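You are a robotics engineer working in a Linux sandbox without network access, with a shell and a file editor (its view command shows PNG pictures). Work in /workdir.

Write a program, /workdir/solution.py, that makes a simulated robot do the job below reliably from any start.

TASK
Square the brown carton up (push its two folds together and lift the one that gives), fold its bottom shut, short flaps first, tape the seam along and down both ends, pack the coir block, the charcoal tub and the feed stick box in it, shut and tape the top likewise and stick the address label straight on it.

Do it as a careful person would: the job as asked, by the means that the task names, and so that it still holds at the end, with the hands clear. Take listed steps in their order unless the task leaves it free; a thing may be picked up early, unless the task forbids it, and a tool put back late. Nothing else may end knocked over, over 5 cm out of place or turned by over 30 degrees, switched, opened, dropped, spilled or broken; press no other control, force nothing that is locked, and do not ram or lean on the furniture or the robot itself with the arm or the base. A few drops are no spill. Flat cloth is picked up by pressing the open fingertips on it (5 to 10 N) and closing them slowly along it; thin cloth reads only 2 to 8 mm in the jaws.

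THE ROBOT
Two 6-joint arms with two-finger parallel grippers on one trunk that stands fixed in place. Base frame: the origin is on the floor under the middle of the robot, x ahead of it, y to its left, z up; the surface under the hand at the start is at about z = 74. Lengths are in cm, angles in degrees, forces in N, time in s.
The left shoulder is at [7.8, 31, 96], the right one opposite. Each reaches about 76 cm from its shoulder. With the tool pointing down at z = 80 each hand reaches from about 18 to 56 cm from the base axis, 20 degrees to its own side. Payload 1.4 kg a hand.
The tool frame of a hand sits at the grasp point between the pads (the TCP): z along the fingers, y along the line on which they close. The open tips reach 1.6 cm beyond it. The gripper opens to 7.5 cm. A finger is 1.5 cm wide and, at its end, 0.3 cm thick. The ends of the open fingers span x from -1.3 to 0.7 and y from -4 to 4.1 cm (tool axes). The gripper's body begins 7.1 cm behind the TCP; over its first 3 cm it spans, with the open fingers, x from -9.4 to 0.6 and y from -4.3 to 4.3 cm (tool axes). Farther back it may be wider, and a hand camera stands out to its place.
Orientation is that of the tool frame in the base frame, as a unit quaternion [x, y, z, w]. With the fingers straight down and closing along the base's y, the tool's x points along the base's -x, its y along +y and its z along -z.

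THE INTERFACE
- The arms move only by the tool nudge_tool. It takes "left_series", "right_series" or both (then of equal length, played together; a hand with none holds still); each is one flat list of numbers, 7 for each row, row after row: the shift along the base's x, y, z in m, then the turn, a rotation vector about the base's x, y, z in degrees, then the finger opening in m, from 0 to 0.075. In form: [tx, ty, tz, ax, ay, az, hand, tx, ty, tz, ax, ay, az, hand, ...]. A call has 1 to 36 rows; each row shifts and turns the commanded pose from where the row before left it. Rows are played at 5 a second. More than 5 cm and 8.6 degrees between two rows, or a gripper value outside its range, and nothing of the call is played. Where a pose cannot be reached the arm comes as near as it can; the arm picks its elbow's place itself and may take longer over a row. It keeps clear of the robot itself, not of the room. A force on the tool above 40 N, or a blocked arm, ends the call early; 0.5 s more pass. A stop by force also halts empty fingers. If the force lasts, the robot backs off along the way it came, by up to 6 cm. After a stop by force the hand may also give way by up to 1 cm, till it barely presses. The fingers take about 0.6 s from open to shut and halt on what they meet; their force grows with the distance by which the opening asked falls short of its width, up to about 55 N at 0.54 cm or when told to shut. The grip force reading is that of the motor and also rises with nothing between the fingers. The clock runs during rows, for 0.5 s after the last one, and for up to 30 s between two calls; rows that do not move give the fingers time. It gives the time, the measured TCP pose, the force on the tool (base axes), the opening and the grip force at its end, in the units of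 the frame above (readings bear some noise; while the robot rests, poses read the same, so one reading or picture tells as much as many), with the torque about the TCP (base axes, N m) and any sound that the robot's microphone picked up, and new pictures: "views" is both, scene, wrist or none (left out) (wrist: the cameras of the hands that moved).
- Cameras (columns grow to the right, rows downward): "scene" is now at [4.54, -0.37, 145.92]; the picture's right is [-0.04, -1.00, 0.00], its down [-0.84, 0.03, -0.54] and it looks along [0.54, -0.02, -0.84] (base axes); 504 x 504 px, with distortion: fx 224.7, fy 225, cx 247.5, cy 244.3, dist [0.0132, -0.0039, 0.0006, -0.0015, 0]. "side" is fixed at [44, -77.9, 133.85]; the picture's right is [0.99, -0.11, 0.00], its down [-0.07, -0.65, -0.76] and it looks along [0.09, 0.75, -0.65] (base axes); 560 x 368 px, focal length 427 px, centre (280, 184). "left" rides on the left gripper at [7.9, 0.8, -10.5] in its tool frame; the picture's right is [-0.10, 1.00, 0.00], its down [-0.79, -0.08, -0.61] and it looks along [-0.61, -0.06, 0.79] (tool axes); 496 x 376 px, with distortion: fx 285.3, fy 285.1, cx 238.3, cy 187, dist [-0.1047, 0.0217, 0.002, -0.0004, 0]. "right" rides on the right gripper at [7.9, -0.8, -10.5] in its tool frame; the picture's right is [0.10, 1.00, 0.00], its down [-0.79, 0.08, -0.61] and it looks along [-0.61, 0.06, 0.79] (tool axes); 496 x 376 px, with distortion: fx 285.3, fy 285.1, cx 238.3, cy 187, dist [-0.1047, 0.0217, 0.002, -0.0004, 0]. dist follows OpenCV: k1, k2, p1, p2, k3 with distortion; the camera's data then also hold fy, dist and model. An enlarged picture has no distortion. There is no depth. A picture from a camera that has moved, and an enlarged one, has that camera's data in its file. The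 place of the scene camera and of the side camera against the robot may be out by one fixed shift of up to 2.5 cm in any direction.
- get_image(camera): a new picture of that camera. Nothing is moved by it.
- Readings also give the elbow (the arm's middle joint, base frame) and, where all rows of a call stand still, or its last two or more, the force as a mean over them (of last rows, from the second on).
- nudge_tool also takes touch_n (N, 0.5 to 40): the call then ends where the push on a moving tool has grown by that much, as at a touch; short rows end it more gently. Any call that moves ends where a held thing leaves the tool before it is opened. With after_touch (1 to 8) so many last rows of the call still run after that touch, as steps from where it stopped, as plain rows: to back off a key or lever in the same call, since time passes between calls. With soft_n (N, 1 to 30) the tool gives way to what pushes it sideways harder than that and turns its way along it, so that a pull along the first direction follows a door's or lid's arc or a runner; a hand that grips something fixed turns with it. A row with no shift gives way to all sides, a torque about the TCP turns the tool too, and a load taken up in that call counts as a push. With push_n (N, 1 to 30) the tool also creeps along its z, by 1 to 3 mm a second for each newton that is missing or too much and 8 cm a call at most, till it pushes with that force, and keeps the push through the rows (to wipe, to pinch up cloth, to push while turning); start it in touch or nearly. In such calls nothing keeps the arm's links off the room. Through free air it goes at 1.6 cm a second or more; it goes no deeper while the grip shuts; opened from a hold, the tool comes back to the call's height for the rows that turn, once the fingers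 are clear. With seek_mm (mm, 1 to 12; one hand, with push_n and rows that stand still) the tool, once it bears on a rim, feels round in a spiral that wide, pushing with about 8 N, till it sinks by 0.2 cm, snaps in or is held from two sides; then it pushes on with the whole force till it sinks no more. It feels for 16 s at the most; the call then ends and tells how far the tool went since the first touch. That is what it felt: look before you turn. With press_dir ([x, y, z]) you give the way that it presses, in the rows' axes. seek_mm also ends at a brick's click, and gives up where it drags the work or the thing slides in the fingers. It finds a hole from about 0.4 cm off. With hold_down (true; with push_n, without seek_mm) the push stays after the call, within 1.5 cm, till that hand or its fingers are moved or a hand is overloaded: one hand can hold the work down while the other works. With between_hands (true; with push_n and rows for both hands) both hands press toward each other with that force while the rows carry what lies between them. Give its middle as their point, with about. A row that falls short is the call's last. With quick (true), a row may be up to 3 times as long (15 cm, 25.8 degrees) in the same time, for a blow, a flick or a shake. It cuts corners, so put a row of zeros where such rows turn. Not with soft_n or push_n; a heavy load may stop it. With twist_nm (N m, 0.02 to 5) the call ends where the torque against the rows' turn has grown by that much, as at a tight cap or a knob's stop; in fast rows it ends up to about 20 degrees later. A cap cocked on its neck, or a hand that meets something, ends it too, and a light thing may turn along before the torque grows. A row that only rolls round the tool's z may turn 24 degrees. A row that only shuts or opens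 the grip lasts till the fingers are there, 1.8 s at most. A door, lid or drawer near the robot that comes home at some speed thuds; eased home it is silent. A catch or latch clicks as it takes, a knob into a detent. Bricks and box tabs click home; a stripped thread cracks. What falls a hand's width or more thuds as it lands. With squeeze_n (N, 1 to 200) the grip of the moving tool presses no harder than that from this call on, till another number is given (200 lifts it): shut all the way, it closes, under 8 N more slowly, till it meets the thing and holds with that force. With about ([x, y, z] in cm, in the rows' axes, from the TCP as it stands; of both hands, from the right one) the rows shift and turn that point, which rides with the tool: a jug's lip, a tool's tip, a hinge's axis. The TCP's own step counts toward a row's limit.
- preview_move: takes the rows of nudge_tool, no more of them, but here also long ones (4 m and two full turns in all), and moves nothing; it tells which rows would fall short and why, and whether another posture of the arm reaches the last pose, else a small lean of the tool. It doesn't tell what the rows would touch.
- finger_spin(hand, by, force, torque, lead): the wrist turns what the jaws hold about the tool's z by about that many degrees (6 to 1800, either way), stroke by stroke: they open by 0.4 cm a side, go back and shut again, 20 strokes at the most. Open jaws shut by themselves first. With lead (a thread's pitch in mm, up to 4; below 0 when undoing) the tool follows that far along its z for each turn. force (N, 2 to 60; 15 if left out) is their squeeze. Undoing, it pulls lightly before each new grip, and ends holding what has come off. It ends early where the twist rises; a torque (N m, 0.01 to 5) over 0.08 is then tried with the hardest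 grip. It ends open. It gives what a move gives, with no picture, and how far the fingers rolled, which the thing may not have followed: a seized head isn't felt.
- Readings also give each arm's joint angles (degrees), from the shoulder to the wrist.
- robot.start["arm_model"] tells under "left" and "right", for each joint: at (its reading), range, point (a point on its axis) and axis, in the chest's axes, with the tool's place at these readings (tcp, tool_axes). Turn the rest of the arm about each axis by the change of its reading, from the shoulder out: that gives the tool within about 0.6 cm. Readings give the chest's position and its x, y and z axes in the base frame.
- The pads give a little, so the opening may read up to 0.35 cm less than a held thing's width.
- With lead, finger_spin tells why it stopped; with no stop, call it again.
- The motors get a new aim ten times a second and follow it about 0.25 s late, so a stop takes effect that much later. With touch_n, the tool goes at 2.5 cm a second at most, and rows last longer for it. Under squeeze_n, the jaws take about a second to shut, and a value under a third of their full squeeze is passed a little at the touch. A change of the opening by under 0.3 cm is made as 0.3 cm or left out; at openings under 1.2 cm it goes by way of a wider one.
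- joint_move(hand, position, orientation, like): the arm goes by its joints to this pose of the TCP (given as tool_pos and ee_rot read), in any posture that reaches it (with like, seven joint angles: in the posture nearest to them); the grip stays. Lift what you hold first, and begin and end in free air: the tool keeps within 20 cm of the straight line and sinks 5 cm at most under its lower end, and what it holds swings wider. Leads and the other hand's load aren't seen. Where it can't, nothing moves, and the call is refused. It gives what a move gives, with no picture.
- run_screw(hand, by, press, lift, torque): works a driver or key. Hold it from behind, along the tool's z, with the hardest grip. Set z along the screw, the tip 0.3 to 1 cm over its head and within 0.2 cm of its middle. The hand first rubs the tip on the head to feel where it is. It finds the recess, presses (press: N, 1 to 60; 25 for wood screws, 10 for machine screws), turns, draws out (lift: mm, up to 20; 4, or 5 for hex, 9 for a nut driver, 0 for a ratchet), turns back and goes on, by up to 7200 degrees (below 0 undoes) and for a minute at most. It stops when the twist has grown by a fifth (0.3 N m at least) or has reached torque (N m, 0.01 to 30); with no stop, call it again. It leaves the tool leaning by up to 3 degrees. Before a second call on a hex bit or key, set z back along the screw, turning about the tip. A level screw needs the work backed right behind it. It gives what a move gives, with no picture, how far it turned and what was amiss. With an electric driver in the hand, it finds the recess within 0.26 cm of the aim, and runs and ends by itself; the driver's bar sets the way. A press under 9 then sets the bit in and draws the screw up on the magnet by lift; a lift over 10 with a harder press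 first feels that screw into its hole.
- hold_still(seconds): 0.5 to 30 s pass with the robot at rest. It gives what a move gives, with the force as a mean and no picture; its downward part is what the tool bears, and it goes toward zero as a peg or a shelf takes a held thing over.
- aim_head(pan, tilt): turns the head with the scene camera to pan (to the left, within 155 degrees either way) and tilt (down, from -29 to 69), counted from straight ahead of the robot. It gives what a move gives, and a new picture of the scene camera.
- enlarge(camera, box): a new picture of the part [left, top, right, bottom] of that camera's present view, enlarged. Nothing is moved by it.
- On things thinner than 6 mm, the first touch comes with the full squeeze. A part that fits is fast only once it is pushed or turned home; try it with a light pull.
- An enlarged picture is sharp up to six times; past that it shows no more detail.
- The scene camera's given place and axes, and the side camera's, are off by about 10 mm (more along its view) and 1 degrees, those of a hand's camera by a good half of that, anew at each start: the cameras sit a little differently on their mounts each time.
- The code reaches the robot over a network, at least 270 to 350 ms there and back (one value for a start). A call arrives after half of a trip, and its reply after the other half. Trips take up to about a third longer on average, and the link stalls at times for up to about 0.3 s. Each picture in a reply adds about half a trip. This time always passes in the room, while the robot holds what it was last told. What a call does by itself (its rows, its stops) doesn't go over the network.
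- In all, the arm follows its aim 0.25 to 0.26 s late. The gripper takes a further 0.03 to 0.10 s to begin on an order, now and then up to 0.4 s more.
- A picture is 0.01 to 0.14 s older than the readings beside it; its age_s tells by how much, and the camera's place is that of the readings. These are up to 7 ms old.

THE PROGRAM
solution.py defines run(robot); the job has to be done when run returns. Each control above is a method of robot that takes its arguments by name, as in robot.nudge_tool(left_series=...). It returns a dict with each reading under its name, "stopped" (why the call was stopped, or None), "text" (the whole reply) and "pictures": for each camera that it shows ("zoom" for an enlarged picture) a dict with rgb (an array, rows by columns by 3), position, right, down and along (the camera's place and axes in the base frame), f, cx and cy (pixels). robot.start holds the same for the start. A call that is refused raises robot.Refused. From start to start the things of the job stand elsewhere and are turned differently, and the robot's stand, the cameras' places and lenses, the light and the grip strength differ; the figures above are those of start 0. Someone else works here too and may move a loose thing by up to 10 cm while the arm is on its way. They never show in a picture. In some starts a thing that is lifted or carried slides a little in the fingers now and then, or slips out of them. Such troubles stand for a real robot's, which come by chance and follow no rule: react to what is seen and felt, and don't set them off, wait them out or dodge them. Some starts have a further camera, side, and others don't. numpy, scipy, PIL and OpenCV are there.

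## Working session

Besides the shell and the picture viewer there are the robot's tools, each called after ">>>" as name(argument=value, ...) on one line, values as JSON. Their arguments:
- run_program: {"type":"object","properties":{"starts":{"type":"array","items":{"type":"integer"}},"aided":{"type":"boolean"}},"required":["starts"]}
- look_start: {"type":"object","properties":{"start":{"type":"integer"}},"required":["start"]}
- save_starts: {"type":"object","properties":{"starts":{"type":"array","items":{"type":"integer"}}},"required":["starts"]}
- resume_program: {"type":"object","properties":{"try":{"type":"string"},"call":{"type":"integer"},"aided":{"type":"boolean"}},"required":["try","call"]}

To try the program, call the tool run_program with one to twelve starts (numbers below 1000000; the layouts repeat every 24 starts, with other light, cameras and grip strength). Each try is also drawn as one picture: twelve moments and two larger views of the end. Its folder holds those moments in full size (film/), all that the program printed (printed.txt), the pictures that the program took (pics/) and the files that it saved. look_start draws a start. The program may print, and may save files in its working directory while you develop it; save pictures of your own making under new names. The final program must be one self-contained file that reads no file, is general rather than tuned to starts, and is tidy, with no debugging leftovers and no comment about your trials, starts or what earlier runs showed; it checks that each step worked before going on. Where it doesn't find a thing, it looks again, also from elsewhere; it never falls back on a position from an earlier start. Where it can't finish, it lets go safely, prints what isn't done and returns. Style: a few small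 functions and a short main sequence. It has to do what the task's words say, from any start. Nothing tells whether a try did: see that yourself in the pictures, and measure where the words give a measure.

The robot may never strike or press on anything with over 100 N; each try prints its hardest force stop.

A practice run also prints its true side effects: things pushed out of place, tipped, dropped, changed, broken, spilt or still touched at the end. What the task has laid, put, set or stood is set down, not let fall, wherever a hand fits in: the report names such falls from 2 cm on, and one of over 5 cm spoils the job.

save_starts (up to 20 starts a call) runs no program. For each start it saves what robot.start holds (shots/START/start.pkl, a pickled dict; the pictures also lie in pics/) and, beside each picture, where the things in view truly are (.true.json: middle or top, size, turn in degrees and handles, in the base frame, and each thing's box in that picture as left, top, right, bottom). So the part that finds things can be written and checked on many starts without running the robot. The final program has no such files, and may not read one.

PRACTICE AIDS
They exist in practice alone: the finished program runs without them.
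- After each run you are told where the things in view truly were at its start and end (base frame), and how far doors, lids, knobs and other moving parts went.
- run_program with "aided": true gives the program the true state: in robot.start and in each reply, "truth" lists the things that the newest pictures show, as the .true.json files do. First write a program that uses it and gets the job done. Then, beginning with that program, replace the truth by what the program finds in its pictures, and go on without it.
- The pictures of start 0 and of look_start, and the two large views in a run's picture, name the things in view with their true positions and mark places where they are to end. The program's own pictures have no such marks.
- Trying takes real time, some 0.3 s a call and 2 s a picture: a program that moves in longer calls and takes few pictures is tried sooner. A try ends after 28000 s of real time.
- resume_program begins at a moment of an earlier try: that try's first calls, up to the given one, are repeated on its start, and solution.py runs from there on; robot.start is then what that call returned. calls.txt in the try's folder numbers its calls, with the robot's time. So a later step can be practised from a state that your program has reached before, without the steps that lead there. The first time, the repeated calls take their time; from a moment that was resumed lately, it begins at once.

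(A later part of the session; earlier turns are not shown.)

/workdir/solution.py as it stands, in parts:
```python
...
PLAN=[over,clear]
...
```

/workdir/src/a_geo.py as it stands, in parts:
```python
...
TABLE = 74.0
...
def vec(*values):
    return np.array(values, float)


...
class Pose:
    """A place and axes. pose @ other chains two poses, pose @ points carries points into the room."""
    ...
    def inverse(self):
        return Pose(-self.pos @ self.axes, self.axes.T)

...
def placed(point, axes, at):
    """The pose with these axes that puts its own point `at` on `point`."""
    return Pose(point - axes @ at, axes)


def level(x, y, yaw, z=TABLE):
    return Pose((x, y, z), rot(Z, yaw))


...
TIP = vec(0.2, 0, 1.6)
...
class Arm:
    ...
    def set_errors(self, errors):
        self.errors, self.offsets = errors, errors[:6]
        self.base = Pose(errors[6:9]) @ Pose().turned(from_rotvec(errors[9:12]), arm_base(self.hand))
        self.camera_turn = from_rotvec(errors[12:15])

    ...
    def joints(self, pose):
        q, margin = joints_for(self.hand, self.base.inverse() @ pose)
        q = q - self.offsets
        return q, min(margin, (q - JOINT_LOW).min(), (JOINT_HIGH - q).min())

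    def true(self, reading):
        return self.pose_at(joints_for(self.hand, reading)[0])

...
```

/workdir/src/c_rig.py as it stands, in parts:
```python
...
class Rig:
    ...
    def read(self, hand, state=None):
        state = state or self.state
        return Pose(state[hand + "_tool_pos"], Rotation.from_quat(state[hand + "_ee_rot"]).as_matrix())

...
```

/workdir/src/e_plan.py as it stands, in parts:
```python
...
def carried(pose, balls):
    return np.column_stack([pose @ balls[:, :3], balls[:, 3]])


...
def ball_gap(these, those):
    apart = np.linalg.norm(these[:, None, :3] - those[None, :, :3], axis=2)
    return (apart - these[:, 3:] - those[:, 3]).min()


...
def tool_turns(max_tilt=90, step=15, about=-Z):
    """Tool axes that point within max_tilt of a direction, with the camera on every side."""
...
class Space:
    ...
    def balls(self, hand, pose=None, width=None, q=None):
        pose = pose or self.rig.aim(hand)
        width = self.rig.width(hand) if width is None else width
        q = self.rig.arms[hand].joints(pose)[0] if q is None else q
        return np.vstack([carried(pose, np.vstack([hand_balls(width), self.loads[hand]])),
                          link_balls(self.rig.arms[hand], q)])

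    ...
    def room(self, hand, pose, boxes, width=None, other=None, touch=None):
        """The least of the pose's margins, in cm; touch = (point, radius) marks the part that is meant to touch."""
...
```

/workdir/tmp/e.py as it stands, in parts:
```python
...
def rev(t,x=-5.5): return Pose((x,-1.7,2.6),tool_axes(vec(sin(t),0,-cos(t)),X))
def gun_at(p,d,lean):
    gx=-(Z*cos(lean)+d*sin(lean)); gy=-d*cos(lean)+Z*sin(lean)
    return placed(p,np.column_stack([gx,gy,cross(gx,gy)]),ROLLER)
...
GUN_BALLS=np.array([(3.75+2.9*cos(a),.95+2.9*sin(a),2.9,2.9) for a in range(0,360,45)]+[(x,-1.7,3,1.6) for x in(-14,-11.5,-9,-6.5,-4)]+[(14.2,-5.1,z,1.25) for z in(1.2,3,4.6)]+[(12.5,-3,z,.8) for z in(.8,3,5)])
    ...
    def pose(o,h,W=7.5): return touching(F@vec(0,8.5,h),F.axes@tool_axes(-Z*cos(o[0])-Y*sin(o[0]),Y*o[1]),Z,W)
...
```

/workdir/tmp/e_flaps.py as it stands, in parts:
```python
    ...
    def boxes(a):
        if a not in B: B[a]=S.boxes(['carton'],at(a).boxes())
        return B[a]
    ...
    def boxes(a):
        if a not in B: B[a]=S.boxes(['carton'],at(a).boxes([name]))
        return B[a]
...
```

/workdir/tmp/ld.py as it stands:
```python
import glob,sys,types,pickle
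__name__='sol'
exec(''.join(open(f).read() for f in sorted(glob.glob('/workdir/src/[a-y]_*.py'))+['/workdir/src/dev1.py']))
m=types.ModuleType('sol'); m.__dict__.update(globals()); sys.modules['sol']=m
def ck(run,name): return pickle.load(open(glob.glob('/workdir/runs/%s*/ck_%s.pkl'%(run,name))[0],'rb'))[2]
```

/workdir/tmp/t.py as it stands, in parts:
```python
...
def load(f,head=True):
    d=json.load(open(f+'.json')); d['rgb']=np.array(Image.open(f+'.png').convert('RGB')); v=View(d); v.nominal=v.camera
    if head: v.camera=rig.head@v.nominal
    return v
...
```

View /workdir/tmp/a.png

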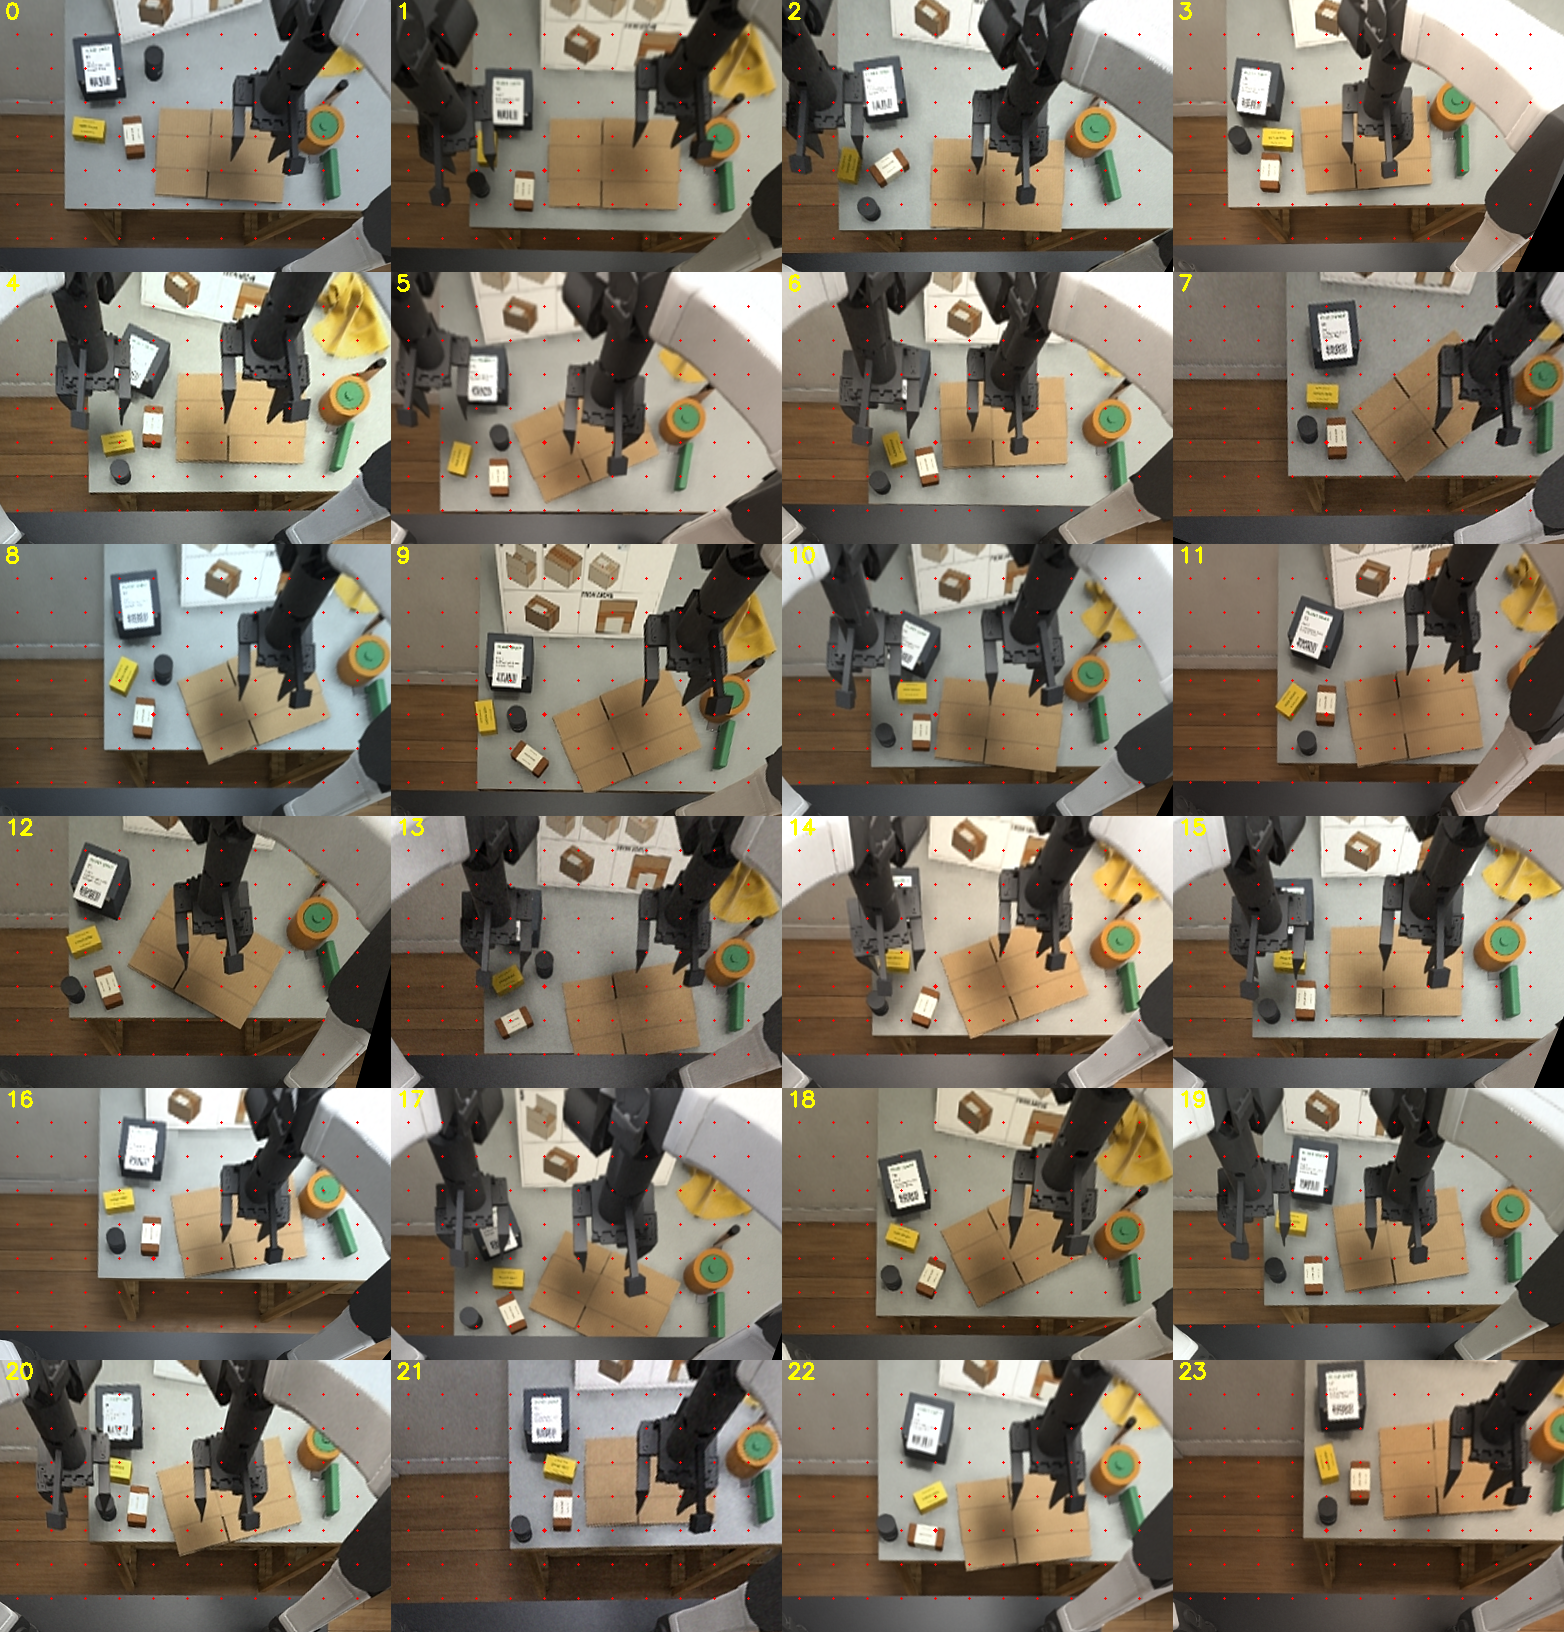

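```bash
cd /workdir && cat > tmp/t3.py <<'EOF'
exec(open('/workdir/tmp/ld.py').read()); exec(open('/workdir/tmp/e.py').read())
import multiprocessing as mp, itertools
job=ck('053','second'); S=job.space; rig=job.rig
for a in rig.arms.values(): a.set_errors(np.zeros(15))
S.things={'table':S.things['table']}
PATH1=[(-14,-5.5,-25),(-12.5,0,-20),(-11,1.2,-5),(-5,1.2,0),(0,1.2,0)]
PATH2=[(6,1.2,30),(11,1.2,45),(12.5,0,45),(12.5,-5,45),(12.5,-5,25),(14,-5,25)]
TT=tool_turns(72,12)
def ev(a):
    x,y,yaw,H,t=a; F=level(x,y,yaw,TABLE+H); B=S.boxes(more=[(F@Pose(-Z*H/2),vec(7.8,11.3,H/2))]); T=S.boxes()
    g=rev(t,-4.8); S.loads['right']=carried(g.inverse(),GUN_BALLS)
    G=lambda s,h,l:gun_at(F@vec(0,s,h),F.axes[:,1],l)@g
    rs=[S.room('right',G(*p),T,2.2) for p in PATH1+PATH2]; r=min(rs)
    if r<0: return r,-9,-9,None,np.argmin(rs)
    o2=[S.balls('right',G(*p),2.2) for p in PATH2]
    def best(opts,pose,others,W):
        top,ch=-9,None
        for o in opts:
            p=pose(o); m=rig.arms['left'].joints(p)[1]/5
            if m<=max(top,0): continue
            m=S.room('left',p,B,W,touch=(p@TIP,6))
            if m>top:
                b=S.balls('left',p,W)
                for q in others[::-1]:
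                    m=min(m,ball_gap(b,q)-1.5)
                    if m<=top: break
                else: top,ch=m,o
            if top>2: break
        return top,ch
    h2=best([(k,u,s) for k in range(0,len(TT)) if (TT[k]@Z)@F.axes[:,0]<.1 for u,s in((6.5,-2),(6.8,6))],lambda o:placed(F@vec(o[1],o[2],.2),TT[o[0]],TIP),o2,0)
    return r,2,h2[0],h2[1],np.argmin(rs)
xs=(40,45,50); ys=(-25,-18,-11); yaws=(30,38,46,54)
A=list(itertools.product(xs,ys,yaws,(18.1,10.8),(10,)))
sys.modules["sol"].ev=ev
with mp.get_context('fork').Pool() as P: R=dict(zip(A,P.map(ev,A)))
for x in xs:
    for y in ys:
        print(x,y,' | '.join('  '.join('%4.1f@%d/%4.1f'%(min(2,R[x,y,w,H,10][0]),R[x,y,w,H,10][4],min(2,R[x,y,w,H,10][2])) for H in(18.1,10.8)) for w in yaws))
for k in((45,-18,46,18.1,10),(45,-18,46,10.8,10),(50,-25,38,18.1,10)):
    o=R[k][3]
    if o: print(k,o,TT[o[0]][:,2],TT[o[0]][:,0])
EOF
time python3 tmp/t3.py
```

```text
40 -25  2.0@7/ 2.0   1.8@8/ 2.0 |  2.0@0/ 2.0   0.5@8/ 2.0 |  2.0@8/ 2.0  -0.7@8/-9.0 |  0.3@0/ 2.0  -1.6@8/-9.0
40 -18  1.2@7/ 2.0   1.2@7/ 2.0 | -0.1@7/-9.0  -0.1@8/-9.0 |  0.3@8/ 2.0  -0.4@8/-9.0 |  2.0@8/ 2.0  -0.8@8/-9.0
40 -11  0.2@7/ 1.3   0.2@7/ 2.0 | -1.1@8/-9.0  -1.1@8/-9.0 | -1.8@8/-9.0  -1.8@8/-9.0 | -2.0@8/-9.0  -2.0@7/-9.0
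45 -25  2.0@0/ 2.0   2.0@9/ 2.0 |  2.0@0/ 2.0   1.6@8/ 2.0 |  1.3@0/ 2.0  -0.1@8/-9.0 | -2.2@0/-9.0  -1.4@8/-9.0
45 -18  2.0@7/ 2.0   2.0@0/ 2.0 |  2.0@7/ 2.0   2.0@0/ 2.0 |  2.0@0/ 2.0   2.0@8/ 2.0 |  1.3@0/ 2.0   0.6@8/ 2.0
45 -11  2.0@8/ 0.9   2.0@0/ 0.5 |  2.0@7/ 2.0   2.0@8/ 2.0 |  2.0@7/ 2.0   2.0@7/ 2.0 |  2.0@7/ 2.0   2.0@7/ 2.0
50 -25  2.0@0/ 2.0   2.0@0/ 2.0 |  1.4@0/ 2.0   2.0@8/ 2.0 | -1.7@0/-9.0  -0.3@0/-9.0 | -5.1@0/-9.0  -3.7@0/-9.0
50 -18  2.0@0/ 1.9   2.0@0/ 2.0 |  2.0@0/ 2.0   2.0@0/ 2.0 |  0.9@0/ 2.0   2.0@0/ 2.0 | -2.2@0/-9.0  -0.8@0/-9.0
50 -11  2.0@7/ 0.8   2.0@0/ 0.3 |  2.0@1/ 2.0   2.0@0/ 2.0 |  2.0@0/ 2.0   2.0@0/ 2.0 | -0.4@0/-9.0   0.9@0/ 2.0
(45, -18, 46, 18.1, 10) (952, 6.8, 6) [ 0.21 -0.71 -0.67] [-0.74  0.34 -0.59]
(45, -18, 46, 10.8, 10) (952, 6.8, 6) [ 0.21 -0.71 -0.67] [-0.74  0.34 -0.59]
(50, -25, 38, 18.1, 10) (1993, 6.8, 6) [ 0.1  -0.95 -0.31] [-0.52  0.21 -0.83]
real	0m6.817s
user	0m12.557s
sys	0m0.061s
```

```bash
cd /workdir && sed -i 's/^xs=.*/xs=(38,42,46,50); ys=(-27,-21,-15); yaws=(10,18,26,34)/; s/for u,s in((6.5,-2),(6.8,6))/for u,s in((5.8,3),(5.8,8))/; s/^for k in((45.*/for k in((42,-21,26,18.1,10),(42,-21,26,10.8,10),(46,-15,34,18.1,10),(42,-21,10,18.1,10)):/' tmp/t3.py && time python3 tmp/t3.py
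```

```text
38 -27  2.0@0/ 0.5   2.0@0/ 0.3 |  2.0@8/ 1.6   2.0@8/ 1.6 |  2.0@8/ 1.7   0.6@8/ 1.7 |  2.0@0/ 1.8  -0.9@8/-9.0
38 -21  2.0@7/ 0.4   2.0@0/-0.6 |  2.0@7/ 1.5   2.0@8/ 1.6 |  0.5@7/ 1.7   0.5@7/ 1.7 | -0.9@7/-9.0  -0.9@7/-9.0
38 -15  2.0@7/-2.4   2.0@8/-2.6 |  1.6@8/-0.3   1.3@8/-0.5 | -0.0@7/-9.0  -0.0@8/-9.0 | -1.6@7/-9.0  -1.6@8/-9.0
42 -27  2.0@0/ 0.6   2.0@0/ 0.6 |  2.0@0/ 1.4   2.0@0/ 1.2 |  2.0@0/ 1.6   2.0@9/ 1.6 |  2.0@0/ 1.7   1.3@8/ 1.7
42 -21  2.0@7/ 0.1   2.0@0/-0.8 |  2.0@8/ 1.5   2.0@0/ 1.2 |  2.0@7/ 1.6   2.0@0/ 1.6 |  2.0@7/ 1.8   2.0@7/ 1.8
42 -15  2.0@7/-2.6   2.0@0/-3.0 |  2.0@8/-0.7   2.0@0/-0.8 |  2.0@8/ 1.6   2.0@7/ 1.4 |  1.4@7/ 1.7   1.4@7/ 1.8
46 -27  2.0@0/-1.2   2.0@0/-1.7 |  2.0@0/ 0.5   2.0@0/ 0.8 |  2.0@0/ 1.6   2.0@0/ 1.6 |  2.0@0/ 1.7   2.0@8/ 1.7
46 -21  2.0@7/-1.3   2.0@0/-2.1 |  2.0@0/ 0.9   2.0@0/ 0.9 |  2.0@0/ 1.5   2.0@0/ 1.5 |  2.0@0/ 1.7   2.0@0/ 1.7
46 -15  2.0@7/-2.3   2.0@0/-2.5 |  2.0@7/-0.4   2.0@0/-1.0 |  2.0@7/ 1.4   2.0@0/ 1.0 |  2.0@8/ 1.7   2.0@0/ 1.7
50 -27  2.0@0/-2.8   2.0@0/-1.4 |  2.0@0/-0.1   2.0@0/-0.5 |  2.0@0/ 1.2   2.0@0/ 1.4 |  2.0@0/ 1.5   2.0@8/ 1.7
50 -21  2.0@7/-2.1   2.0@0/-2.1 |  2.0@0/-0.5   2.0@0/-0.5 |  2.0@0/ 1.0   2.0@0/ 1.3 |  2.0@0/ 1.7   2.0@0/ 1.7
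50 -15  2.0@7/-2.1   2.0@0/-3.0 |  2.0@8/-0.5   2.0@0/-1.3 |  2.0@7/ 1.0   2.0@0/ 0.5 |  2.0@0/ 1.7   2.0@0/ 1.6
(42, -21, 26, 18.1, 10) (2036, 5.8, 8) [-0.3  -0.9  -0.31] [ 0.09  0.3  -0.95]
(42, -21, 26, 10.8, 10) (2036, 5.8, 8) [-0.3  -0.9  -0.31] [ 0.09  0.3  -0.95]
(46, -15, 34, 18.1, 10) (1466, 5.8, 3) [-0.21 -0.84 -0.5 ] [-0.19 -0.47  0.86]
(42, -21, 10, 18.1, 10) (2028, 5.8, 8) [-0.3  -0.9  -0.31] [-0.63 -0.05  0.78]
real	0m19.161s
user	0m34.207s
sys	0m0.068s
```

```bash
cd /workdir
cat tmp/dry.py; python3 - <<'EOF'
import json
for t in json.load(open('/workdir/shots/0/pics/000_scene.true.json'))['things']:
    if 'flap' not in t['name'] and 'wall' not in t['name']: print(t)
EOF
```

```text
"""dry run of solution.py on a kinematic mock (no contacts; pictures are the start's)"""
import sys,os,pickle,copy,numpy as np
os.makedirs('/tmp/dry',exist_ok=True); os.chdir('/tmp/dry')
g={'__name__':'sol'}; exec(compile(open('/workdir/solution.py').read(),'solution.py','exec'),g); globals().update({k:v for k,v in g.items() if k[0]!='_'})
g['DRY']=True
class Refused(Exception): pass
class Mock:
    Refused=Refused
    def __init__(s):
        g['_reg']()
        if g['_RESUME']: n,s.s0,job=pickle.load(open(g['_RESUME'],'rb')); st=job.rig.state
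        else: st=s.s0=pickle.load(open('/workdir/shots/%s/start.pkl'%(sys.argv[1] if sys.argv[1:] else 0),'rb'))
        s.start=dict(st); s.st=dict(st)
        s.p={h:(job.rig.sent[h] if g['_RESUME'] else Pose(st[h+'_tool_pos'],Rotation.from_quat(st[h+'_ee_rot']).as_matrix())) for h in SIDE}
    def out(s,**k):
        for h,p in s.p.items(): s.st[h+'_tool_pos']=list(p.pos); s.st[h+'_ee_rot']=list(Rotation.from_matrix(p.axes).as_quat())
        s.st.update(stopped=None,text=''); return dict(s.st,**k)
    def nudge_tool(s,**k):
        text=''
        for h in SIDE:
            if h+'_series' in k:
                R=np.reshape(k[h+'_series'],(-1,7)); assert 1<=len(R)<=36
                for r in R:
                    assert norm(r[:3])<=.05 and norm(r[3:6])<=8.6,('row too long',r)
                    s.p[h]=Pose(s.p[h].pos+r[:3]*100,from_rotvec(r[3:6])@s.p[h].axes); q,m=joints_for(h,s.p[h])
                    if m<-2.5 and not text: text='!'; print('   DRY: limit',h,q.round(0),round(m))
                s.st[h+'_gripper_width']=R[-1,6]*100; s.st['t']+=len(R)*.2/(1+('left_series' in k and 'right_series' in k))
        return s.out()
    def get_image(s,camera): return s.out(pictures={camera:s.s0['pictures'][camera]})
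    def enlarge(s,camera,box): return s.out(pictures={'zoom':s.s0['pictures'][camera]})
    def __getattr__(s,n): return lambda **k: s.out()
import io,contextlib
b=io.StringIO()
with contextlib.redirect_stdout(b): g['run'](Mock())
o=b.getvalue().split('\n'); tb=[i for i,l in enumerate(o) if 'Traceback' in l or l.startswith('  File')]
print('\n'.join([l for l in (o[:tb[0]] if tb else o) if 'DRY' in l or l.startswith('--') or '+v' in sys.argv]+(o[tb[0]:] if tb else [])))
{'name': 'coir block', 'centre': [48.6, 3.6, 75.8], 'size': [10.0, 5.2, 3.6], 'yaw': 7.0, 'tilt': 0, 'foot_top_z': [74.0, 77.6], 'box': [218, 234, 236, 263]}
{'name': 'brown carton inside', 'top': [40.8, -13.5, 81.8], 'size': [20.8, 13.8], 'yaw': -93.0}
{'name': 'charcoal tub', 'centre': [68.4, -2.0, 76.8], 'size': [5.2, 5.2, 5.6], 'yaw': -6.0, 'tilt': 0, 'foot_top_z': [74.0, 79.6], 'box': [234, 196, 247, 214]}
{'name': 'feed stick box', 'centre': [50.8, 15.9, 75.5], 'size': [8.5, 4.8, 3.0], 'yaw': -97.0, 'tilt': 0, 'foot_top_z': [74.0, 77.0], 'box': [178, 236, 206, 253]}
{'name': 'address label', 'centre': [62.9, 12.0, 81.5], 'size': [7.6, 11.4, 0.0], 'yaw': -83.0, 'tilt': 0, 'foot_top_z': [81.4, 81.6], 'box': [192, 196, 215, 221]}
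{'name': 'green tape gun', 'centre': [46.9, -49.0, 76.9], 'size': [30.7, 12.5, 5.8], 'yaw': 5.0, 'tilt': 0, 'foot_top_z': [74.0, 79.8], 'handles': [[37.8, -51.5, 76.9]], 'box': [355, 209, 404, 289]}
```

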